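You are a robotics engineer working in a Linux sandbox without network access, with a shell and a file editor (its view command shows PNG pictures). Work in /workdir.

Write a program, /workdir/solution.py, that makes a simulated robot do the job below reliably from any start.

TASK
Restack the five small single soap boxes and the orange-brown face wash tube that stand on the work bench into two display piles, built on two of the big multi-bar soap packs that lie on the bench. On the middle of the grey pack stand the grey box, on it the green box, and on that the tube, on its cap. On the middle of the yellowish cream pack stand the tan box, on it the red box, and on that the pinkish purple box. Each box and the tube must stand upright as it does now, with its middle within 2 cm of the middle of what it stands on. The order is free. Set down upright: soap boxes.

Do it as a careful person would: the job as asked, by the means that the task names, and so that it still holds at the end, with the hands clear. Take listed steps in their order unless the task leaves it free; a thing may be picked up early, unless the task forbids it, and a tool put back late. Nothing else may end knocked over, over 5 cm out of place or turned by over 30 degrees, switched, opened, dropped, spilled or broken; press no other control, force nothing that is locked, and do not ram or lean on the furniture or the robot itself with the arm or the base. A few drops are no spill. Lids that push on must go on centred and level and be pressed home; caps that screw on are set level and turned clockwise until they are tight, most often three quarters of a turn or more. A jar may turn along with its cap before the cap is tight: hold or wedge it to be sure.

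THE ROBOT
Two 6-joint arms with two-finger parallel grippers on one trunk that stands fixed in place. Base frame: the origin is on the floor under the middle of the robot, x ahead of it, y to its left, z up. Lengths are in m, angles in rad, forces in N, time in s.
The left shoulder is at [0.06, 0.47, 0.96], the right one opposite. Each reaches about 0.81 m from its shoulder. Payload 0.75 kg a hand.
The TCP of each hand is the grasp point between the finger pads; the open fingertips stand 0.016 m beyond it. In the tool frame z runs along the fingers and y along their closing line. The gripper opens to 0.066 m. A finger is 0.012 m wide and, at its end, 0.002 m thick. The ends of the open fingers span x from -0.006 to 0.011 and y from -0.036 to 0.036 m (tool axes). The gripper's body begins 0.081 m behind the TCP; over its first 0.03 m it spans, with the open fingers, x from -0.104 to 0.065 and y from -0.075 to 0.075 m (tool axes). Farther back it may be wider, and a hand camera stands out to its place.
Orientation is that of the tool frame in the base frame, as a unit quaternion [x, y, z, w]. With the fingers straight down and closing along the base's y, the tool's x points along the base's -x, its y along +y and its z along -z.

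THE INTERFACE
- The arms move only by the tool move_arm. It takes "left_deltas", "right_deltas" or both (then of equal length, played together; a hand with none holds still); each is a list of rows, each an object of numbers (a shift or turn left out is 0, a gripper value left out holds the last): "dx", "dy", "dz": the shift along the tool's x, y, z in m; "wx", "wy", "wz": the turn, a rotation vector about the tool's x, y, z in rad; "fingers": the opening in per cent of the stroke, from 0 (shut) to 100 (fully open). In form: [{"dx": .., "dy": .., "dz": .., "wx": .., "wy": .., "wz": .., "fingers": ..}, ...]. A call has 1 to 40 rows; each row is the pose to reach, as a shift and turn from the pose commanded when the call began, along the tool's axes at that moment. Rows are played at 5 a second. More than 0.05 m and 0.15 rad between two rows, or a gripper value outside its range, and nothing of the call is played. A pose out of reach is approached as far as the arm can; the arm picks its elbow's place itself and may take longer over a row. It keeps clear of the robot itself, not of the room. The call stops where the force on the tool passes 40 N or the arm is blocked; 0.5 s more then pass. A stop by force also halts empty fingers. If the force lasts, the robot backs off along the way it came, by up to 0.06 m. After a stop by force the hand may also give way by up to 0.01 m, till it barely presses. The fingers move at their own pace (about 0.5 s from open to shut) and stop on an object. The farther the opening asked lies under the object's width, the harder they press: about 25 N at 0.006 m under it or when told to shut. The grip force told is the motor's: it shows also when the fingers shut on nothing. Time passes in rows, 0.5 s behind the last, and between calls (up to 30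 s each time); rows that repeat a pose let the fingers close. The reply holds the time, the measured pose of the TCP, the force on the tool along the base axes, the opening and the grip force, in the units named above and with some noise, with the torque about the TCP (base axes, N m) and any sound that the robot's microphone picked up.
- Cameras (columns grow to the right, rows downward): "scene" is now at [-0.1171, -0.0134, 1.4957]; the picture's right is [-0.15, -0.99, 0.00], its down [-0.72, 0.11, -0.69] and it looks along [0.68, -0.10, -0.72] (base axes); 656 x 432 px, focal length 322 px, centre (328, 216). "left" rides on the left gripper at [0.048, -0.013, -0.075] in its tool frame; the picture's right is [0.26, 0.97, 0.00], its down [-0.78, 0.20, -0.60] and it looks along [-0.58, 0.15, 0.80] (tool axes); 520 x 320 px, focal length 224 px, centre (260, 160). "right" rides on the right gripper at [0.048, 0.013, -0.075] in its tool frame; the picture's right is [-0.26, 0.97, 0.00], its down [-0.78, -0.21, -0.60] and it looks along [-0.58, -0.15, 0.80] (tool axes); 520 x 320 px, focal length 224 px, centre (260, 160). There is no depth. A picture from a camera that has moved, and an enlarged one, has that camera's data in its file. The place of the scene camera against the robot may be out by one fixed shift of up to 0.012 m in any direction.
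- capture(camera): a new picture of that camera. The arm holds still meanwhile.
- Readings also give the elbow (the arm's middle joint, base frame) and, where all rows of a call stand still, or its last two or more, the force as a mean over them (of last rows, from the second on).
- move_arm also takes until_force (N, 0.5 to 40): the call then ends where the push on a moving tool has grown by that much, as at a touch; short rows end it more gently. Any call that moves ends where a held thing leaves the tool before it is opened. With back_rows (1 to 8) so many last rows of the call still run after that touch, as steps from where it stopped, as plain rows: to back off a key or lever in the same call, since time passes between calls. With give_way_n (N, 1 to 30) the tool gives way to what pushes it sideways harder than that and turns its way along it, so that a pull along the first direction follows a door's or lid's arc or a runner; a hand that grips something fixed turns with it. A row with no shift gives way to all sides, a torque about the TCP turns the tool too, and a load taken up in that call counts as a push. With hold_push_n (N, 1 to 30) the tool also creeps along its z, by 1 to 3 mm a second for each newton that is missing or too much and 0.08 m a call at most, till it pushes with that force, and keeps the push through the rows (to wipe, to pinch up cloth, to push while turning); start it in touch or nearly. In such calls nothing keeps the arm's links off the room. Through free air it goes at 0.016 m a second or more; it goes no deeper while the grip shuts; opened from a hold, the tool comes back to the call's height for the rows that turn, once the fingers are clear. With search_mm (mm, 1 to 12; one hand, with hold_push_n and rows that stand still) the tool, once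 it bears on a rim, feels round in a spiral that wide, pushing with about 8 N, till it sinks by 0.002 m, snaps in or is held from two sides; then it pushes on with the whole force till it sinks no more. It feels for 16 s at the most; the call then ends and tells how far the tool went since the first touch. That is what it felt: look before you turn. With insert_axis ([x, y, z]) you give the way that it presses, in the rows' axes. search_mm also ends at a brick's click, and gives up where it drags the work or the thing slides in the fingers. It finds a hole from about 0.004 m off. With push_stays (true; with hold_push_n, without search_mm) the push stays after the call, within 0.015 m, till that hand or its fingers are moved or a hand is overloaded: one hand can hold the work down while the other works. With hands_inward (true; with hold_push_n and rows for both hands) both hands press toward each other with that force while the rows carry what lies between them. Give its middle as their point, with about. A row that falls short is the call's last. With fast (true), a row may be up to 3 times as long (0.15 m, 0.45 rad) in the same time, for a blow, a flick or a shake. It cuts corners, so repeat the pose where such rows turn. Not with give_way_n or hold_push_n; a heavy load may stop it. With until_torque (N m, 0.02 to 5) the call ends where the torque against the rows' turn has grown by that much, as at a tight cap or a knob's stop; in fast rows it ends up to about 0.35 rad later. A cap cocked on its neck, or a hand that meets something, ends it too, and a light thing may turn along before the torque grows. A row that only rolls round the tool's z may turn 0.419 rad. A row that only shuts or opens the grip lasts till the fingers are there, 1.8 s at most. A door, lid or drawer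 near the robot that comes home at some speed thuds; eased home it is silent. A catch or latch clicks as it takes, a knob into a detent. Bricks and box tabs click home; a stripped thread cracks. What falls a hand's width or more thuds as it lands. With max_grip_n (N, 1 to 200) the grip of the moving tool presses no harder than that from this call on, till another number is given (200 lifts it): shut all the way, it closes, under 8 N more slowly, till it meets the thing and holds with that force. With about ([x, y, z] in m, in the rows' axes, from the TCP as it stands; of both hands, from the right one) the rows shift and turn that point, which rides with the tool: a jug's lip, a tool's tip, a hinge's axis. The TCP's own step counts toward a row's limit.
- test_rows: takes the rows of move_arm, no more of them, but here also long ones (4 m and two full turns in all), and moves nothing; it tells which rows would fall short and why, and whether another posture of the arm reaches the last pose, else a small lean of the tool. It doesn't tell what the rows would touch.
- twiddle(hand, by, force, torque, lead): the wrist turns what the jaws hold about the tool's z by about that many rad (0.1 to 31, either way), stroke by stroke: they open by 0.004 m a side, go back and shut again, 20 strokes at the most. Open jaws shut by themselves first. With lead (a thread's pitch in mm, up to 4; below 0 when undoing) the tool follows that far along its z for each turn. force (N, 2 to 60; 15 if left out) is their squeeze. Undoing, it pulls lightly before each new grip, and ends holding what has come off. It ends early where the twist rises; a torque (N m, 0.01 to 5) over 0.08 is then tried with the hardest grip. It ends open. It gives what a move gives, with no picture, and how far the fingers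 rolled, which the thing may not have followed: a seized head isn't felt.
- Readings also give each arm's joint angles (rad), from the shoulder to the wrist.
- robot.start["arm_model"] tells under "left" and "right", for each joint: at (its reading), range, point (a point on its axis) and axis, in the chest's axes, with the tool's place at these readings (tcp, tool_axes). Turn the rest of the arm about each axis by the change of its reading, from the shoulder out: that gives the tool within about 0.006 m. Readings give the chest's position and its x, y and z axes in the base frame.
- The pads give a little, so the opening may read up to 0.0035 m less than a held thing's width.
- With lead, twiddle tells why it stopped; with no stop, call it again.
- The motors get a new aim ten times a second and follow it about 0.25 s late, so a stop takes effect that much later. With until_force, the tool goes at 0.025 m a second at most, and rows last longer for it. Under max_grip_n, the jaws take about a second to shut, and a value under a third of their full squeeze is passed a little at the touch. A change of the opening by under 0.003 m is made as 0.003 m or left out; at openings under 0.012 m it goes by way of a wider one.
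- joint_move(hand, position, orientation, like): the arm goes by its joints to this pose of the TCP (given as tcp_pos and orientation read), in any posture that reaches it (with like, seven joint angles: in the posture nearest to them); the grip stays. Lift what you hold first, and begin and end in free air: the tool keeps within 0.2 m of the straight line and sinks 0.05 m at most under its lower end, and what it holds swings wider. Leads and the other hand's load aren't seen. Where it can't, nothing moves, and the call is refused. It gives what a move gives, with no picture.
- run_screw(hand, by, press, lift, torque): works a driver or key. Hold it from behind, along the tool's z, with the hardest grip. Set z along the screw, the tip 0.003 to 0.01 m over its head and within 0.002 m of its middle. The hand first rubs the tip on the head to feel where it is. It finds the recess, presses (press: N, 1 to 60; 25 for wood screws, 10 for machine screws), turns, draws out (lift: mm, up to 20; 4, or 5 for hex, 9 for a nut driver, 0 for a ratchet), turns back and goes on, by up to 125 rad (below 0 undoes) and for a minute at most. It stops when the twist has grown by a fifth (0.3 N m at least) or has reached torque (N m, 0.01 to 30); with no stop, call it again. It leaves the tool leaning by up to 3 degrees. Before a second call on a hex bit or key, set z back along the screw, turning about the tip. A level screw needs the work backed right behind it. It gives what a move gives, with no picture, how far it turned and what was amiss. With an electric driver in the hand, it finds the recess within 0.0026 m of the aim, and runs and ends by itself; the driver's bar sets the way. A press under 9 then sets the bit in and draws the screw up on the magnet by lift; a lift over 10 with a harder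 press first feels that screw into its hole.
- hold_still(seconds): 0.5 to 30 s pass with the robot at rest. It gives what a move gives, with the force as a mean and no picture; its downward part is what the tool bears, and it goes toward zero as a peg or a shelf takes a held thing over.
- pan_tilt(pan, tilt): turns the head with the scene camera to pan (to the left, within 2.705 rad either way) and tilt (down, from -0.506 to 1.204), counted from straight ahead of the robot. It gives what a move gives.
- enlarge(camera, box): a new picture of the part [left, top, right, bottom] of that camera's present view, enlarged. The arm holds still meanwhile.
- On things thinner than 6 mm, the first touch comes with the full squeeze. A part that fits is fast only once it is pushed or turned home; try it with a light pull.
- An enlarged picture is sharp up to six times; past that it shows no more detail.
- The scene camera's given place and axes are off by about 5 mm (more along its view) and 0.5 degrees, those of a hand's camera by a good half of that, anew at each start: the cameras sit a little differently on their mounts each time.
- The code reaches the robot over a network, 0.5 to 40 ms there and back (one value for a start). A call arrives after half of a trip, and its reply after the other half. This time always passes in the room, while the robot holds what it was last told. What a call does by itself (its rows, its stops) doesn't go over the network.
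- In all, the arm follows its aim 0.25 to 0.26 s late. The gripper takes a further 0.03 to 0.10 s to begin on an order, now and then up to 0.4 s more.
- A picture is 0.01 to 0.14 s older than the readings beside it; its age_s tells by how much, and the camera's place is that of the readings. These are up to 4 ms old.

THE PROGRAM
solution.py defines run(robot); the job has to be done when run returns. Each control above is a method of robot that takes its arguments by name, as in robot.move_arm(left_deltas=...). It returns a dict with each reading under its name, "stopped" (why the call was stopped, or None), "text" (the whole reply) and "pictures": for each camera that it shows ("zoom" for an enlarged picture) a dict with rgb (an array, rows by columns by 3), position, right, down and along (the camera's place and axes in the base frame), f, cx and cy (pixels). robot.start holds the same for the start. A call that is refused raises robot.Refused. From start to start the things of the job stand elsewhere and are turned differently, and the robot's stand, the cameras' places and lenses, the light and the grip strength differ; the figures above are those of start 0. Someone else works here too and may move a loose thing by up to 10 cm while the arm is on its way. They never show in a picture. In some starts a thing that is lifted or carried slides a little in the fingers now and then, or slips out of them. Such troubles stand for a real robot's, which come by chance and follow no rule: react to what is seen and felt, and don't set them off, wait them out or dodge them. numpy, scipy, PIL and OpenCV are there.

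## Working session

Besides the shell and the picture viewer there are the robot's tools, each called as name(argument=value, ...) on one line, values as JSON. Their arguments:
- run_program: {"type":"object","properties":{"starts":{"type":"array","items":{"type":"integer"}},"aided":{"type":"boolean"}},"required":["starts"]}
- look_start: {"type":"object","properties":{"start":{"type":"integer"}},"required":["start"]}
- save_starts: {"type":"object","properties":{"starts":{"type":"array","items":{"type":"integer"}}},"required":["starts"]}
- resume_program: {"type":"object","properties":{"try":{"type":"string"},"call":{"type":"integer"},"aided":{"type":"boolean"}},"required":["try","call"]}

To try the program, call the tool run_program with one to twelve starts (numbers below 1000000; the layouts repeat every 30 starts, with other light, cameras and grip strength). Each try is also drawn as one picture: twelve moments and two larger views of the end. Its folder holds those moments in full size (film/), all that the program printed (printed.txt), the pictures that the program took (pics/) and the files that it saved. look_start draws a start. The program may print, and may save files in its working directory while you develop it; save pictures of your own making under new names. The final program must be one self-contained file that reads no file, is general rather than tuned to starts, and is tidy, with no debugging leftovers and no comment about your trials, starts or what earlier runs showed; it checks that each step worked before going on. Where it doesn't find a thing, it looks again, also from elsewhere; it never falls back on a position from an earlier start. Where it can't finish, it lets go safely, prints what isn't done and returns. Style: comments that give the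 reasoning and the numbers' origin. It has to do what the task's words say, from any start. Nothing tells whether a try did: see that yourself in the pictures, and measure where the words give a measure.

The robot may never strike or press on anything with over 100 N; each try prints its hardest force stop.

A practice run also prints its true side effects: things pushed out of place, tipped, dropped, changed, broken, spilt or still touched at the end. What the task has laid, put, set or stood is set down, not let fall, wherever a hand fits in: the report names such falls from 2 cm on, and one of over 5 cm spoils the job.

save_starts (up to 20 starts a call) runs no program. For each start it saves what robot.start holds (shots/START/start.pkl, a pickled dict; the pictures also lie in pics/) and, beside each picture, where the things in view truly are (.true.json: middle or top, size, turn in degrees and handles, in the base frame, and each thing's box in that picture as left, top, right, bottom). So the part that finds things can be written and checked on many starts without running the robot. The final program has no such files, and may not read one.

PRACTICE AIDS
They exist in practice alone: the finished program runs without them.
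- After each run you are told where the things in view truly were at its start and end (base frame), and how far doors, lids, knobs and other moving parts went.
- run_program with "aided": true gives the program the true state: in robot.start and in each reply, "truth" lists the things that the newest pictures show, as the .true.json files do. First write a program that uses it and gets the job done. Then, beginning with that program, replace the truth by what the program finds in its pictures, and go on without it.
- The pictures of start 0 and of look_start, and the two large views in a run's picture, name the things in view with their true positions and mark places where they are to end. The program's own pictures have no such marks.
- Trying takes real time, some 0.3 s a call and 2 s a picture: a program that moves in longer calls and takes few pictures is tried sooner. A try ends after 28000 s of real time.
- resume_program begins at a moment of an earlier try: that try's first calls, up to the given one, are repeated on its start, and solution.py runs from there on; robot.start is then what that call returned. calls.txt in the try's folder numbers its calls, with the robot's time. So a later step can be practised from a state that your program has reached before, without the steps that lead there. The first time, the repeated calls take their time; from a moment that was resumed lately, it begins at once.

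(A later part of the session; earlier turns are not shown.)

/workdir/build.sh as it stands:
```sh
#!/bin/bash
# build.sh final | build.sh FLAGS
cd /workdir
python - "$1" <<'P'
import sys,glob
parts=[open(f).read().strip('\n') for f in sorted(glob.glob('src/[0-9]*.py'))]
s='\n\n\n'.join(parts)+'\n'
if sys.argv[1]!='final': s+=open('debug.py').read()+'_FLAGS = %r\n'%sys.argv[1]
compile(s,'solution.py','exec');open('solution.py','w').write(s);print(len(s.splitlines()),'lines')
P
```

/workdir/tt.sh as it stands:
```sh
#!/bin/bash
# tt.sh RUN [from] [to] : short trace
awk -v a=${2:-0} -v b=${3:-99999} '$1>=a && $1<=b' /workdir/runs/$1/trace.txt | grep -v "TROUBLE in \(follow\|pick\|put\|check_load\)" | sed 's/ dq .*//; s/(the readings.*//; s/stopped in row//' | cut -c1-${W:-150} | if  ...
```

```bash
cd /workdir && W=170 ./tt.sh 049_start69 | grep -v " still "
```

```text
 85  73.7 plan grey box -> grey box 2.8 48
 95  79.9 PICK left grey box lean 23 head -90 [ 0.  0. 12.] 0.066
116 111.0 !! stopped  9 (left hand): the held thing left the tool; the commanded pose is now the measured one
117 111.7 SAYS Trouble: the left arm fell short ( 9 (left hand): the held thing left the tool; the commanded pose is now the measured one).
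150 119.6   find grey box 1.26 UNKNOWN err [-0.2 -0.3 -0.2] tilt 90/90.0 [0.437, -0.016, 0.895] 90
150 119.6 plan grey box -> tan box 16.4 168
150 119.6 plan tan box -> tan box 3.4 48
159 160.0 PICK right tan box lean 15 head 90 [0. 0. 0.] 0.066
181 186.2 FUMBLE at [ 455.7 -131.3 1041.3] w0.0
181 186.2 SAYS Trouble: fumbled.
219 193.4   find tan box 1.37 known err [0.  0.7 0.2] tilt 90/90.0 [0.418, -0.119, 0.868] 90
228 219.2 SHOVE right tan box lean 14 z 0.888 0.02 [ 413.2 -116.8  868.2] [-20.1 -67.1 0.0|0.0 0.0 0.0]
240 242.2 !! truth: tan box moved [0.418, -0.119, 0.868] -> [0.403, -0.171, 0.868] yaw 74.0->75.0 tilt 90
275 242.2   find tan box 1.64 known err [-0.1  0.7  0.2] tilt 90/90.0 [0.403, -0.171, 0.868] 90
275 242.2 plan grey box -> grey box 8.3 48
275 242.2 plan tan box -> None inf None
285 281.1 PICK right grey box lean 15 head -91 [0. 0. 0.] 0.066
308 316.7 PUT [439.  154.5 940.5]
338 344.1 plan tan box -> None inf None
338 344.1 plan green box -> green box 2.0 48
346 362.1 PICK left green box lean 53 head -90 [0. 0. 0.] 0.066
368 384.2 FUMBLE at [ 359.3  183.  1058. ] w0.0
368 384.2 SAYS Trouble: fumbled.
394 392.1   find green box 1.38 known err [0.8 0.1 0.2] tilt 90/90.0 [0.32, 0.215, 0.868] 90
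394 392.1 plan tan box -> None inf None
394 392.1 plan green box -> green box 21.9 168
403 429.4 PICK left green box lean 15 head -98 [-18.  -8.   0.] 0.066
430 473.4 PUT [370.  360.  894.7]
460 505.8 plan tan box -> None inf None
460 505.8 plan green box -> green box 3.6 48
466 524.8 PICK left green box lean 8 head -150 [0. 0. 0.] 0.066
488 552.5 PUT [ 440.   153.5 1004.5]
524 592.0 plan tan box -> None inf None
524 592.0 plan tube -> tube 3.1 48
530 608.9 PICK left tube lean 60 head -98 [  0.   0. -12.] 0.066
549 631.4 PUT [ 439.9  153.4 1121.5]
578 653.8 plan tan box -> None inf None
588 675.2 SHOVE right tan box lean 29 z 0.882 0.02 [ 398.1 -168.9  868.2] [-5.3 -19.2 -0.0|-0.0 0.0 0.1]
600 698.7 !! truth: tan box moved [0.403, -0.171, 0.868] -> [0.401, -0.197, 0.868] yaw 75.0->79.0 tilt 90
610 698.7 plan tan box -> tan box 33.4 168
620 719.2 PICK right tan box lean 8 head -101 [-18.  -8.   0.] 0.066
636 740.2 !! stopped  6 (right hand): the held thing left the tool; the commanded pose is now the measured one
637 740.9 SAYS Trouble: the right arm fell short ( 6 (right hand): the held thing left the tool; the commanded pose is now the measured one).
675 748.5   find tan box 1.55 known err [0.3 0.4 0.2] tilt 90/90.0 [0.4, -0.198, 0.868] 90
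675 748.5 plan tan box -> tan box 36.8 168
685 794.9 PICK right tan box lean 8 head -100 [-18.  -8.   0.] 0.066
712 839.6 PUT [ 400.  -480.   894.7]
742 861.4 plan tan box -> tan box 5.4 48
748 869.7   MISS tan box [0.0 0.0 0.0|0.0 0.0 0.0] tan x0.37/0
754 873.9 PICK right tan box lean 8 head -60 [0. 0. 0.] 0.066
775 904.0 PUT [ 496.  -135.5  937.5]
807 942.7 plan red box -> red box 2.4 48
817 951.4 PICK right red box lean 53 head 89 [0. 0. 0.] 0.066
839 974.6 PUT [ 495.3 -134.8 1001.5]
874 1000.3 plan purple box -> purple box 13.5 48
880 1016.4 PICK right purple box lean 30 head -90 [0. 0. 0.] 0.066
899 1045.6     CAMS BAD 1 b1.11 a23 e[ 1. -1. -0.] b1.03 a16 e[ 7. -1. -5.] 0.5s
905 1049.5 PUT [ 494.7 -133.2 1065.5]
937 1069.0 SAYS Both piles stand.
937 1069.0 real 1781 s, cpu 475 s, pictures 660, mem 1176
```

```bash
cd /workdir && for s in 192 196 37 66 71; do echo == $s; W=130 ./tt.sh 049_start$s | grep "FUMBLE\|find\|BUG\|stopped\|ABANDON\|SHOVE"; done
```

```text
== 192
113 109.2 FUMBLE at [437.6 181.4 987.2] w0.0
132 116.8   find grey box 1.67 known err [-2.5 -1.  -0.3] tilt 0/0.0 [0.433, 0.174, 0.882] 0
285 279.0 FUMBLE at [ 536.1  181.7 1059.5] w0.0
304 285.8   find green box 1.47 known err [-1.3  0.5 -1.1] tilt 0/0.0 [0.531, 0.172, 1.005] 0
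== 196
245 211.0 FUMBLE at [408.3 261.7 931. ] w36.3
448 392.1 !! stopped  6 (left hand): the held thing left the tool; the commanded pose is now the measured one
460 392.8 ABANDON [ 421.6  355.9 1016.6]
486 412.4   find tube 1.12 known err [-7.4 -3.   2.7] tilt 95/93.2 [0.424, 0.275, 0.866] 95
== 37
177 170.1 FUMBLE at [ 402.9 -182.7  985.1] w0.0
194 176.7   find tan box 1.61 known err [ 1.5  0.2 -0.3] tilt 0/0.0 [0.392, -0.188, 0.882] 0
279 276.0 FUMBLE at [ 387.7  119.4 1117.5] w0.0
298 283.2   find green box 1.44 known err [-0.5  0.6 -0.3] tilt 0/0.0 [0.382, 0.116, 0.882] 0
== 66
291 269.4 FUMBLE at [ 545.8 -251.9 1032.3] w0.0
315 276.0   find red box 1.72 UNKNOWN err [-0.3 -0.5 -0.3] tilt 0/0.0 [0.543, -0.251, 0.882] 0
344 312.4 FUMBLE at [ 483.   -98.7 1057.3] w0.0
364 319.2   find red box 1.64 known err [ 1.6  0.2 -1.1] tilt 0/0.0 [0.478, -0.098, 1.002] 0
== 71
117 105.5 FUMBLE at [430.2  35.  988.2] w0.0
140 113.2   find grey box 1.84 known err [ 0.6  1.  -0.3] tilt 0/0.0 [0.43, 0.05, 0.882] 0
234 230.3 FUMBLE at [399.6 195.6 933.8] w0.0
251 237.8   find green box 1.82 known err [ 0.8  0.5 -0.3] tilt 0/0.0 [0.399, 0.213, 0.882] 0
```

```bash
cd /workdir && grep -l "side effects" -r runs --include=*.txt | head; grep -c "PUT.* 894\.\|PUT.* 868\." runs/*/trace.txt | grep -v ":0" | tr '\n' ' '; echo; W=170 ./tt.sh 049_start69 403 500 | grep -v " still \|sight"; tail -3 runs/049_start69/calls.txt; cat runs/049_start69/printed.txt
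```

```text
runs/013_start39/trace.txt:1 runs/016_start36/trace.txt:3 runs/016_start39/trace.txt:1 runs/016_start42/trace.txt:2 runs/016_start44/trace.txt:1 runs/022_start95/trace.txt:2 runs/022_start96/trace.txt:2 runs/022_start97/trace.txt:2 runs/022_start99/trace.txt:2 runs/041_start1/trace.txt:1 runs/041_start13/trace.txt:1 runs/041_start19/trace.txt:1 runs/041_start25/trace.txt:2 runs/041_start6/trace.txt:2 runs/042_start12/trace.txt:1 runs/048_start193/trace.txt:1 runs/048_start195/trace.txt:1 runs/049_start69/trace.txt:2 
403 429.4 PICK left green box lean 15 head -98 [-18.  -8.   0.] 0.066
420 448.9   load [0.3 3.9 -0.3|-0.1 -0.2 0.1] b1.10 a47 w63.4 err [1.8 0.7 0.5] tilt 90/90.0
423 451.3   load [-0.1 -0.5 0.2|-0.0 -0.0 -0.0] b1.09 a47 w63.4 err [ 1.  -0.2 -0.3] tilt 90/90.0
426 461.0   load [0.8 0.2 -0.8|-0.0 0.5 0.0] b1.09 a46 w63.4 err [ 0.9 -0.6 -0.6] tilt 90/90.9
429 473.4   load [-0.1 0.1 0.3|0.0 -0.1 0.0] b1.22 a46 w63.4 err [ 2.1 -0.2  0.2] tilt 89/89.7
430 473.4 PUT [370.  360.  894.7]
431 473.4   watch [-0.9 -0.4 -0.6|0.0 0.2 -0.0] b0.95 a49 err [ 1.2 -0.6  0.7] tilt 89/89.6 [374.4 365.9 946.7]
436 481.1   load [-0.4 0.3 -0.2|-0.0 -0.1 -0.0] b1.20 a46 w63.4 err [ 0.7 -0.5  0.2] tilt 90/90.5
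437 481.1   watch [0.0 0.2 0.3|-0.0 0.1 -0.0] b0.93 a49 err [ 0.8 -1.3  0.5] tilt 90/90.4 [370.9 361.2 915.5]
441 487.1   load [0.2 -0.3 -0.3|0.0 0.2 0.0] b1.21 a46 w63.4 err [ 1.1 -0.3  0.9] tilt 90/90.2
442 487.1   watch [-0.5 -0.2 -0.3|0.0 0.1 -0.0] b0.94 a49 err [ 0.6 -0.6  0.6] tilt 90/90.2 [369.7 360.  900.6]
445 494.7   letgo [1.5 -1.2 0.2|-0.6 -0.6 -0.0]
460 505.8 plan tan box -> None inf None
460 505.8 plan green box -> green box 3.6 48
466 524.8 PICK left green box lean 8 head -150 [0. 0. 0.] 0.066
477 535.4   load [0.1 -0.8 -0.0|-0.0 -0.5 -0.2] b1.00 a20 w36.4 err [ 1.8 -0.5 -0.2] tilt 90/89.5
480 540.8   load [-0.3 0.0 -0.0|-0.0 0.0 -0.0] b1.04 a20 w36.4 err [ 0.9 -0.5  0.2] tilt 90/89.4
483 548.1   load [1.3 -0.2 0.5|-0.1 0.6 -0.0] b1.07 a21 w36.4 err [ 2.   0.1 -0.9] tilt 44/44.4
486 552.5   load [0.5 0.0 -0.9|0.0 -0.1 0.0] b0.93 a21 w36.4 err [ 1.3 -1.2 -0.4] tilt 1/0.7
488 552.5 PUT [ 440.   153.5 1004.5]
489 552.5   watch [-0.1 0.5 0.1|-0.1 -0.1 -0.1] b1.00 a79 err [ 1.2 -0.7 -0.3] tilt 1/0.7 [ 440.3  153.8 1055.7]
492 558.8   load [-0.2 -0.0 -0.2|-0.0 0.0 -0.0] b0.88 a21 w36.4 err [ 1.5 -0.3 -0.3] tilt 0/0.3
493 558.8   watch [-0.8 0.1 -0.7|0.1 0.0 -0.1] b0.99 a79 err [ 0.7 -0.2  0.9] tilt 0/0.2 [ 439.9  153.3 1024.9]
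500 568.9   load [0.1 0.1 -0.1|-0.0 -0.0 -0.0] b1.04 a21 w36.4 err [ 0.9  0.4 -0.9] tilt 1/0.4
935 1071.1 s enlarge
936 1071.1 s enlarge
937 1071.2 s enlarge
Trouble: the left arm fell short (stopped in row 9 (left hand): the held thing left the tool; the commanded pose is now the measured one).
Trouble: fumbled.
Trouble: fumbled.
Trouble: the right arm fell short (stopped in row 6 (right hand): the held thing left the tool; the commanded pose is now the measured one).
Both piles stand.
```

View /workdir/runs/049_start69/film.png

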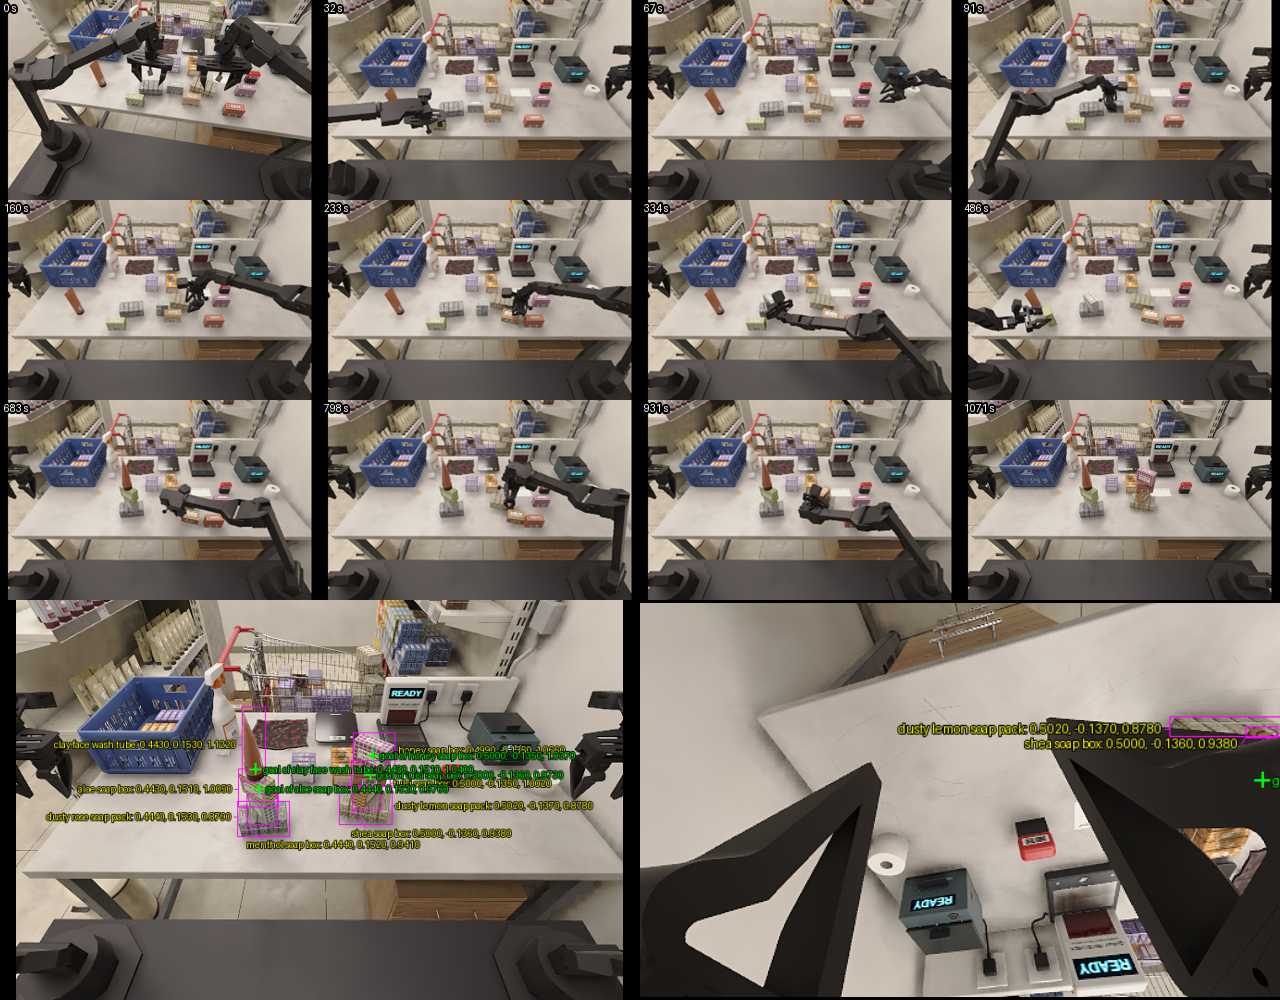

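```bash
cd /workdir && for r in 048_start192 048_start193 048_start194 048_start195 048_start197 049_start69 049_start37; do echo == $r; W=130 ./tt.sh $r | grep "FUMBLE\|find\|BUG\|stopped\|ABANDON\|SHOVE\|PUT.* 8[0-9][0-9]\."; done
```

```text
== 048_start192
118 120.6 FUMBLE at [536.4 184.6 993.9] w0.0
136 127.3   find grey box 1.18 known err [-1.2  1.  -1.3] tilt 0/0.0 [0.529, 0.177, 0.941] 0
163 159.3 FUMBLE at [361.1 -50.7 925.1] w36.1
== 048_start193
108 106.1 FUMBLE at [ 631.8  210.4 1002.2] w0.0
134 113.1   find grey box 0.99 known err [ 1.1 -0.2 -0.2] tilt 90/90.0 [0.676, 0.18, 0.895] 90
384 411.3 FUMBLE at [ 519.9  110.6 1119.2] w0.0
422 418.7   find grey box 1.50 known err [-0.1 -0.  -0.2] tilt 90/90.0 [0.517, 0.107, 0.895] 90
454 475.8 PUT [430.  120.  894.7]
== 048_start194
113  91.9   find grey pack 1.57 known err [0.  0.6 0. ] tilt 0/0.0 [0.475, 0.046, 0.879] 0
198 197.6 FUMBLE at [331.2 310.4 914.9] w36.3
278 279.1 PUT [ 370.  -320.   881.7]
517 475.8 FUMBLE at [433.2 436.9 996. ] w15.3
== 048_start195
114  98.5 FUMBLE at [470.7  53.1 994.8] w0.0
138 105.8   find grey box 1.41 known err [ 0.4 -0.5  0.2] tilt 90/90.0 [0.41, 0.068, 0.868] 90
167 160.4 FUMBLE at [ 387.8 -238.4  990. ] w0.0
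186 167.4   find tan box 1.65 known err [ 0.  -0.6 -0.3] tilt 0/0.0 [0.382, -0.237, 0.882] 0
379 393.1 SHOVE right grey box lean 29 z 0.882 0.02 [414.5  67.4 868.2] [-4.7 29.6 0.0|0.0 0.0 0.0]
440 479.9 PUT [430.  560.  894.7]
== 048_start197
111 108.4 FUMBLE at [ 500.8 -241.4  988.7] w0.0
132 115.9   find tan box 1.76 known err [ 0.8  0.  -0.3] tilt 0/0.0 [0.51, -0.24, 0.882] 0
160 155.9   find cream pack 1.75 known err [-0.9  0.4 -0.5] tilt 0/0.0 [0.624, -0.096, 0.878] 0
312 336.3 FUMBLE at [ 495.6 -259.4  918.2] w36.2
331 355.0 PUT [ 460.  -240.   881.7]
514 553.9 PUT [ 490.  -320.   881.7]
633 665.8 PUT [ 520.  -520.   881.7]
== 049_start69
116 111.0 !! stopped  9 (left hand): the held thing left the tool; the commanded pose is now the measured one
150 119.6   find grey box 1.26 UNKNOWN err [-0.2 -0.3 -0.2] tilt 90/90.0 [0.437, -0.016, 0.895] 90
181 186.2 FUMBLE at [ 455.7 -131.3 1041.3] w0.0
219 193.4   find tan box 1.37 known err [0.  0.7 0.2] tilt 90/90.0 [0.418, -0.119, 0.868] 90
228 219.2 SHOVE right tan box lean 14 z 0.888 0.02 [ 413.2 -116.8  868.2] [-20.1 -67.1 0.0|0.0 0.0 0.0]
275 242.2   find tan box 1.64 known err [-0.1  0.7  0.2] tilt 90/90.0 [0.403, -0.171, 0.868] 90
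368 384.2 FUMBLE at [ 359.3  183.  1058. ] w0.0
394 392.1   find green box 1.38 known err [0.8 0.1 0.2] tilt 90/90.0 [0.32, 0.215, 0.868] 90
430 473.4 PUT [370.  360.  894.7]
588 675.2 SHOVE right tan box lean 29 z 0.882 0.02 [ 398.1 -168.9  868.2] [-5.3 -19.2 -0.0|-0.0 0.0 0.1]
636 740.2 !! stopped  6 (right hand): the held thing left the tool; the commanded pose is now the measured one
675 748.5   find tan box 1.55 known err [0.3 0.4 0.2] tilt 90/90.0 [0.4, -0.198, 0.868] 90
712 839.6 PUT [ 400.  -480.   894.7]
== 049_start37
177 170.1 FUMBLE at [ 402.9 -182.7  985.1] w0.0
194 176.7   find tan box 1.61 known err [ 1.5  0.2 -0.3] tilt 0/0.0 [0.392, -0.188, 0.882] 0
279 276.0 FUMBLE at [ 387.7  119.4 1117.5] w0.0
298 283.2   find green box 1.44 known err [-0.5  0.6 -0.3] tilt 0/0.0 [0.382, 0.116, 0.882] 0
```

```bash
cd /workdir && ./build.sh xd
```

```text
2438 lines
```

run_program(starts=[69,46,50], aided=true)

```text
start 69: the program ran to its end; ended at 783 s after 766 calls; force stops 0; side effects: none; picture: runs/050_start69/film.png
truly, at the start (base frame, m): menthol soap box middle [0.463, 0.02, 0.882], turned 90.0 degrees; dusty rose soap pack middle [0.444, 0.153, 0.879], turned 7.0 degrees; shea soap box middle [0.394, -0.071, 0.882], turned 90.0 degrees; dusty lemon soap pack middle [0.502, -0.137, 0.878], turned 165.0 degrees; aloe soap box middle [0.342, 0.218, 0.882], turned 90.0 degrees; tulsi soap box middle [0.361, -0.282, 0.882], turned 90.0 degrees; honey soap box middle [0.507, -0.362, 0.882], turned 90.0 degrees; clay face wash tube middle [0.445, 0.452, 0.935], turned 172.0 degrees
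truly, at the end (base frame, m): menthol soap box middle [0.443, 0.152, 0.941], turned 38.0 degrees; dusty rose soap pack middle [0.444, 0.153, 0.879], turned 7.0 degrees; shea soap box middle [0.505, -0.136, 0.938], turned 60.0 degrees; dusty lemon soap pack middle [0.502, -0.137, 0.878], turned 165.0 degrees; aloe soap box middle [0.442, 0.152, 1.005], turned 61.0 degrees; tulsi soap box middle [0.506, -0.136, 1.002], turned 60.0 degrees; honey soap box middle [0.506, -0.137, 1.066], turned -128.0 degrees; clay face wash tube middle [0.44, 0.151, 1.122], turned -148.0 degrees
truly, parts that move: stamp's sprung foot slides from 0 (shut) to 12 (open) mm: -0 at the start, -0 to -0 on the way, -0 at the end; print key slides from 0 (shut) to 2 (open) mm: -0 at the start, -0 to -0 on the way, -0 at the end; label printer lid turns from 0 (shut) to 105 (open) degrees: -0 at the start, -0 to -0 on the way, -0 at the end; top pedestal drawer slides from 0 (shut) to 455 (open) mm: 0 at the start, 0 to 0 on the way, 0 at the end; spray bottle trigger turns from 0 (shut) to 20 (open) degrees: -0 at the start, -0 to -0 on the way, -0 at the end; scan key slides from 0 (shut) to 2 (open) mm: -0 at the start, -0 to -0 on the way, -0 at the end; kitchen scale tare button slides from 0 (shut) to 2 (open) mm: -0 at the start, -0 to -0 on the way, -0 at the end
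Trouble: the right arm fell short (stopped in row 11 (right hand): the held thing left the tool; the commanded pose is now the measured one).
Both piles stand.

start 46: the program ran to its end; ended at 582 s after 635 calls; force stops 0; side effects: none; picture: runs/050_start46/film.png
truly, at the start (base frame, m): menthol soap box middle [0.444, -0.034, 0.882], turned 90.0 degrees; dusty rose soap pack middle [0.514, 0.103, 0.879], turned 48.0 degrees; shea soap box middle [0.369, -0.048, 0.882], turned 90.0 degrees; dusty lemon soap pack middle [0.5, -0.152, 0.878], turned -92.0 degrees; aloe soap box middle [0.39, 0.262, 0.882], turned 90.0 degrees; tulsi soap box middle [0.405, -0.432, 0.882], turned 90.0 degrees; honey soap box middle [0.517, -0.353, 0.882], turned 90.0 degrees; clay face wash tube middle [0.425, 0.408, 0.935], turned -61.0 degrees
truly, at the end (base frame, m): menthol soap box middle [0.574, 0.176, 0.941], turned 91.0 degrees; dusty rose soap pack middle [0.573, 0.178, 0.879], turned 46.0 degrees; shea soap box middle [0.5, -0.152, 0.938], turned 111.0 degrees; dusty lemon soap pack middle [0.5, -0.152, 0.878], turned -92.0 degrees; aloe soap box middle [0.575, 0.175, 1.005], turned -58.0 degrees; tulsi soap box middle [0.5, -0.152, 1.002], turned 103.0 degrees; honey soap box middle [0.503, -0.153, 1.066], turned 58.0 degrees; clay face wash tube middle [0.575, 0.174, 1.122], turned -153.0 degrees
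truly, parts that move: stamp's sprung foot slides from 0 (shut) to 12 (open) mm: -0 at the start, -0 to -0 on the way, -0 at the end; scan key slides from 0 (shut) to 2 (open) mm: -0 at the start, -0 to -0 on the way, -0 at the end; label printer lid turns from 0 (shut) to 105 (open) degrees: -0 at the start, -0 to -0 on the way, -0 at the end; spray bottle trigger turns from 0 (shut) to 20 (open) degrees: -0 at the start, -0 to -0 on the way, -0 at the end; kitchen scale tare button slides from 0 (shut) to 2 (open) mm: -0 at the start, -0 to -0 on the way, -0 at the end; print key slides from 0 (shut) to 2 (open) mm: -0 at the start, -0 to -0 on the way, -0 at the end; top pedestal drawer slides from 0 (shut) to 455 (open) mm: 0 at the start, 0 to 0 on the way, 0 at the end
Both piles stand.

start 50: the program ran to its end; ended at 1087 s after 985 calls; force stops 0; side effects: none; picture: runs/050_start50/film.png
truly, at the start (base frame, m): menthol soap box middle [0.388, 0.182, 0.882], turned 90.0 degrees; dusty rose soap pack middle [0.586, 0.09, 0.879], turned 96.0 degrees; shea soap box middle [0.428, -0.148, 0.882], turned 90.0 degrees; dusty lemon soap pack middle [0.565, -0.074, 0.878], turned 95.0 degrees; aloe soap box middle [0.357, 0.335, 0.882], turned 90.0 degrees; tulsi soap box middle [0.418, -0.293, 0.882], turned 90.0 degrees; honey soap box middle [0.544, -0.299, 0.882], turned 90.0 degrees; clay face wash tube middle [0.474, 0.455, 0.935], turned -107.0 degrees
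truly, at the end (base frame, m): menthol soap box middle [0.587, 0.091, 0.941], turned -61.0 degrees; dusty rose soap pack middle [0.586, 0.09, 0.879], turned 96.0 degrees; shea soap box middle [0.57, -0.073, 0.938], turned 66.0 degrees; dusty lemon soap pack middle [0.565, -0.074, 0.878], turned 95.0 degrees; aloe soap box middle [0.589, 0.092, 1.005], turned 126.0 degrees; tulsi soap box middle [0.571, -0.073, 1.002], turned -121.0 degrees; honey soap box middle [0.575, -0.073, 1.066], turned -129.0 degrees; clay face wash tube middle [0.592, 0.093, 1.122], turned -144.0 degrees
truly, parts that move: stamp's sprung foot slides from 0 (shut) to 12 (open) mm: -0 at the start, -0 to -0 on the way, -0 at the end; print key slides from 0 (shut) to 2 (open) mm: -0 at the start, -0 to -0 on the way, -0 at the end; scan key slides from 0 (shut) to 2 (open) mm: -0 at the start, -0 to -0 on the way, -0 at the end; label printer lid turns from 0 (shut) to 105 (open) degrees: -0 at the start, -0 to -0 on the way, -0 at the end; top pedestal drawer slides from 0 (shut) to 455 (open) mm: 0 at the start, 0 to 0 on the way, 0 at the end; kitchen scale tare button slides from 0 (shut) to 2 (open) mm: -0 at the start, -0 to -0 on the way, -0 at the end
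Trouble: neither camera shows the tube in its place.
Trouble: neither camera shows the tube in its place.
Both piles stand.
```

```bash
cd /workdir && for r in 050_start69 050_start46 050_start50; do echo == $r; W=130 ./tt.sh $r | grep "DROPPED\|find\|BUG\|stopped\|ABANDON\|SHOVE\|PUT.* 8[0-9][0-9]\.\|SAYS\|real"; done
```

```text
== 050_start69
110 129.9 DROPPED tan box
143 134.6   find tan box 1.09 known err [-0.1 -0.2  0.2] tilt 90/90.0 [0.385, -0.425, 0.868] 90
175 187.3 DROPPED grey box
193 192.3   find grey box 1.37 known err [ 0.5 -0.8  0.2] tilt 90/90.0 [0.479, 0.34, 0.868] 90
219 234.8 DROPPED tube
236 241.4   find tube 1.17 known err [ 0.9 -0.1  1.1] tilt 95/96.0 [0.335, 0.489, 0.866] 95
280 303.5 PUT [490.  520.  894.7]
463 504.8 PUT [ 400.  -560.   894.7]
511 555.4 !! stopped  11 (right hand): the held thing left the tool; the commanded pose is now the measured one
512 556.1 SAYS Trouble: the right arm fell short ( 11 (right hand): the held thing left the tool; the commanded pose is now the me
529 564.9   find tan box 1.44 known err [-0.3  0.  -0.2] tilt 90/90.0 [0.408, -0.599, 0.895] 90
766 781.4 SAYS Both piles stand.
766 781.4 real 1194 s, cpu 237 s, pictures 516, mem 979
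== 050_start46
109 120.5 DROPPED tan box
142 125.7   find tan box 1.40 known err [1.2 0.3 0.2] tilt 90/90.0 [0.351, -0.265, 0.868] 90
164 154.1   find grey pack 1.75 known err [-1.9  0.9  0. ] tilt 0/0.0 [0.573, 0.178, 0.879] 0
189 185.2 DROPPED tube
211 191.3   find tube 1.25 known err [-3.3 -0.4  1.2] tilt 95/95.9 [0.463, 0.423, 0.866] 95
379 360.0 PUT [400.  120.  894.7]
635 579.9 SAYS Both piles stand.
635 579.9 real 889 s, cpu 161 s, pictures 446, mem 962
== 050_start50
105 114.9 DROPPED tan box
138 120.8   find tan box 1.21 known err [-1.8 -0.1  0.2] tilt 90/90.0 [0.475, -0.488, 0.868] 90
172 187.0 DROPPED grey box
196 195.7   find grey box 1.41 known err [ 0.2 -0.   0.2] tilt 90/90.0 [0.472, 0.259, 0.868] 90
224 252.4 DROPPED tube
265 258.3   find tube 0.74 known  [0.416, 0.384, 0.876] 87
303 258.3   find tube 0.73 known  [0.416, 0.384, 0.876] 87
305 298.8   find tube 0.68 known  [0.416, 0.384, 0.876] 87
342 378.2 PUT [430.   40.  894.7]
392 401.2   find tube 0.75 known  [0.416, 0.384, 0.876] 87
394 419.6   find tube 0.66 known  [0.416, 0.384, 0.876] 87
418 461.0 PUT [429.4  37.9 894.8]
501 527.3   find tube 0.75 known  [0.416, 0.384, 0.876] 87
503 554.4   find tube 0.79 known err [-0.2  1.8 -7.2] tilt 87/93.4 [0.416, 0.384, 0.876] 87
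535 630.3 PUT [ 550.  -520.   894.7]
704 823.4 PUT [ 520.  -320.   881.7]
818 924.2 SAYS Trouble: neither camera shows the tube in its place.
856 958.0 SAYS Trouble: neither camera shows the tube in its place.
932 1032.6   find tube 1.18 known err [-0.4 -0.9  2.3] tilt 95/94.2 [0.464, 0.364, 0.866] 95
985 1084.9 SAYS Both piles stand.
985 1084.9 real 1742 s, cpu 454 s, pictures 711, mem 1348
```

```bash
cd /workdir && W=150 ./tt.sh 050_start50 395 425 | grep -v " still "; echo ...; W=150 ./tt.sh 050_start50 780 990 | grep -v " still .* a[0-5] "
```

```text
396 431.9 plan grey box -> grey box 5.8 48
396 431.9 plan tan box -> tan box 18.1 168
404 445.5   sight grey box [1.9 -0.6 0.4|0.1 -0.2 0.3] greyx0.88/81 creak0.71/15 greyk0.66/62
404 445.5 PICK left grey box lean 15 head -178 [0. 0. 0.] 0.066
407 451.4   sight grey box [0.1 0.2 0.3|-0.0 -0.0 0.0] greyx0.97/24
409 453.1   sight grey box [-0.2 0.1 0.3|-0.0 0.0 -0.0] greyx0.97/24
411 454.7   sight grey box [-0.5 0.2 0.1|-0.0 0.0 0.0] greyx0.91/23
415 456.9   load [0.8 0.6 0.4|-0.2 0.0 -0.3] b0.85 a20 w36.5 err [-0.  -0.4 -0.4] tilt 90/90.0
418 461.0   load [-6.2 -0.2 25.3|0.0 -0.1 -0.0] b0.99 a23 w36.5 err [-0.3 -0.4 -0.5] tilt 90/89.4
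418 461.0     CAMS  26 b0.99 a23 e[-0. -0. -1.] b0.37 a1 e[-5. -0. -2.] 2.0s
418 461.0 PUT [429.4  37.9 894.8]
419 461.0   watch [0.0 0.0 0.0|0.0 0.0 0.0] b0.38 a1 err [-0.3  0.6 -1.5] tilt 90/89.4 [428.9  37.3 902.5]
422 464.4   load [0.5 -0.3 -0.4|0.0 0.9 -0.0] b1.02 a23 w36.5 err [ 0.4 -0.  -0.3] tilt 90/90.7
423 464.4   watch [0.0 0.0 0.0|0.0 0.0 0.0] b0.48 a0 err [ 0.4 -0.  -0.3] tilt 90/90.7 [429.6  38.7 901.7]
...
793 898.5 plan green box -> tube 17.7 168
802 909.7   MISS tube [0.0 0.0 0.0|0.0 0.0 0.0] tubee0.10/104 greex0.26/31 greyk0.00/0 greyx0.00/0
811 915.2   sight tube [-0.0 3.0 0.3|-0.8 -1.0 0.4] tubee0.50/76 greex0.92/12
811 915.2 PICK left tube lean 12 head -114 [  0.  -6. -12.] 0.066
814 922.0   MISS tube [0.0 0.0 0.0|0.0 0.0 0.0] tubee0.23/35
817 924.2   MISS tube [0.0 0.0 0.0|0.0 0.0 0.0] tubee0.27/35
818 924.2   still tube b0.92 a6 r0.47 err [-0.7  0.8 -5. ] tilt 87/90.6
818 924.2 TROUBLE in close_in neither camera shows the tube in its place b0.92 a6
818 924.2 TROUBLE in close_in neither camera shows the tube in its place b0.92 a6
818 924.2 SAYS Trouble: neither camera shows the tube in its place.
831 933.7 plan green box -> tube 20.9 168
840 944.2   MISS tube [0.0 0.0 0.0|0.0 0.0 0.0] tubee0.27/109 greex-0.04/26 greyk0.00/0 greyx0.00/0
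849 949.4   sight tube [0.2 -1.3 0.2|0.7 0.2 0.1] tubee0.59/81 greex0.90/15
849 949.4 PICK left tube lean 12 head -114 [  0.  -6. -12.] 0.066
852 955.8   MISS tube [0.0 0.0 0.0|0.0 0.0 0.0] tubee0.24/35
855 958.0   MISS tube [0.0 0.0 0.0|0.0 0.0 0.0] tubee0.29/41
856 958.0 TROUBLE in close_in neither camera shows the tube in its place b0.94 a5
856 958.0 TROUBLE in close_in neither camera shows the tube in its place b0.94 a5
856 958.0 SAYS Trouble: neither camera shows the tube in its place.
869 967.6 plan green box -> green box 22.7 48
878 978.0   sight green box [0.6 -0.1 -0.4|0.1 0.3 -0.0] greex1.09/28 tubee0.60/56 greyk0.38/64 greyx0.49/4
878 978.0 PICK left green box lean 60 head -90 [-18.   0.  12.] 0.066
881 983.7   sight green box [-0.8 0.1 -0.1|0.1 0.1 -0.1] greex0.99/14
883 985.5 !! truth: tube moved [0.416, 0.384, 0.876] -> [0.419, 0.378, 0.876] yaw -34.0->-31.0 tilt 87
883 985.5   sight green box [-0.4 -0.2 0.1|0.0 0.1 -0.1] greex1.12/16
885 987.2 !! truth: tube moved [0.419, 0.378, 0.876] -> [0.462, 0.363, 0.869] yaw -31.0->166.0 tilt 94
885 987.2   sight green box [-0.5 -0.3 0.3|-0.0 0.1 -0.1] greex1.01/16
887 988.6 !! truth: tube moved [0.462, 0.363, 0.869] -> [0.464, 0.364, 0.866] yaw 166.0->160.0 tilt 95
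888 988.6   load [-0.2 -0.2 -0.7|-0.1 -0.4 0.0] b1.03 a16 w36.5 err [1.5 0.7 0.1] tilt 0/0.4
891 990.8   load [0.4 0.1 0.0|-0.0 0.2 0.0] b1.02 a16 w36.5 err [1.2 0.7 0. ] tilt 0/0.5
894 997.1   load [1.7 -0.1 1.3|-0.0 -2.7 -0.0] b0.92 a14 w36.5 err [ 1.8  1.1 -2.3] tilt 4/3.0
897 1003.4   load [0.2 -0.1 0.3|0.0 0.0 0.0] b1.02 a15 w36.5 err [ 1.9  1.4 -2.3] tilt 1/0.4
899 1003.4 PUT [ 593.6   86.6 1004.5]
900 1003.4   watch [-0.8 -1.3 2.8|-0.3 -0.1 -0.0] b1.03 a44 err [ 0.1  0.1 -0.5] tilt 1/0.7 [ 593.3   86.8 1061.5]
903 1009.5   load [-0.4 -0.7 -0.1|-0.0 -0.4 0.0] b0.97 a15 w36.5 err [ 0.5 -1.   0.1] tilt 1/0.3
904 1009.5   watch [-0.4 -0.2 -1.0|0.1 0.1 -0.1] b0.99 a43 err [ 0.1 -1.2  1.1] tilt 0/0.2 [ 593.3   84.5 1024.1]
907 1014.6   load [0.1 0.1 0.0|0.0 -0.0 -0.0] b0.98 a15 w36.5 err [ 0.7 -0.8 -0.8] tilt 1/0.3
910 1014.6   watch [-0.4 0.0 -0.8|0.1 0.0 -0.0] b1.01 a42 err [ 0.3 -0.8  1.5] tilt 0/0.3 [ 594.6   87.9 1010.5]
913 1022.3   letgo [0.6 0.4 -0.8|-0.3 -0.1 0.0]
923 1032.6   still tube b-0.03 a109 r-0.03 err [-48.7  20.8   5. ] tilt 95/90.6
932 1032.6   find tube 1.18 known err [-0.4 -0.9  2.3] tilt 95/94.2 [0.464, 0.364, 0.866] 95
932 1032.6 plan tube -> tube 9.3 48
942 1044.6   sight tube [0.6 -1.7 0.4|0.1 0.5 0.1] tubee0.96/86 greex0.86/19 greyk0.57/22 greyx0.69/19
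942 1044.6 PICK left tube lean 12 head -110 [  0.   6. -12.] 0.066
945 1050.1   sight tube [-0.0 -0.0 0.0|-0.0 0.0 -0.0] tubee1.11/37
947 1051.8   sight tube [-0.1 -0.0 0.0|-0.0 0.0 -0.0] tubee1.10/39
949 1053.5   sight tube [-0.1 -0.0 0.1|-0.0 0.0 -0.0] tubee1.11/40
951 1055.3   load [-0.0 -0.0 0.0|0.0 0.0 0.0] b1.18 a8 w51.0 err [ 0.5 -1.9  2.3] tilt 95/94.1
953 1057.5   load [1.6 -0.6 2.2|-0.5 0.7 -0.0] b1.13 a23 w51.0 err [ 0.9 -0.8  0.9] tilt 95/94.5
955 1063.1   load [-0.3 0.2 -1.5|1.6 -0.0 0.2] b1.02 a77 w51.0 err [-0.3 -0.1  0.3] tilt 21/21.0
957 1066.6   load [-1.0 -0.0 -0.5|-0.4 -0.1 0.0] b1.02 a77 w51.0 err [-0.5 -0.9  1.3] tilt 1/0.8
960 1066.6 PUT [ 595.5   87.  1121.5]
960 1066.6   watch [0.0 0.0 0.0|-0.0 -0.0 0.0] b0.88 a66 err [-0.5  0.1  0.3] tilt 1/0.8 [ 595.7   90.8 1176.3]
962 1069.7   load [0.5 -0.1 -0.1|-0.6 0.1 -0.0] b1.03 a80 w51.0 err [-1.1 -0.2  0.8] tilt 1/0.5
962 1069.7   watch [-0.0 -0.0 0.0|0.0 -0.0 0.0] b1.03 a80 err [-1.1 -0.2  0.8] tilt 1/0.5 [ 596.1   87.5 1140.8]
964 1071.5   load [-0.2 0.0 0.2|0.3 0.0 0.1] b0.97 a79 w51.0 err [-1.3 -0.   0.7] tilt 0/0.5
967 1071.5   watch [0.0 0.0 0.0|0.0 0.0 0.0] b0.88 a67 err [-1.3 -0.   1.7] tilt 0/0.5 [ 594.9   87.7 1128.7]
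970 1076.0   letgo [1.0 1.3 1.4|-0.7 -0.6 0.4]
985 1084.9 SAYS Both piles stand.
985 1084.9 real 1742 s, cpu 454 s, pictures 711, mem 1348
985 1084.9 END {'grey pack': ([0.586, 0.09, 0.879], 0), 'cream pack': ([0.565, -0.074, 0.878], 0), 'grey box': ([0.587, 0.091, 0.941], 0), 'tan box': 
```

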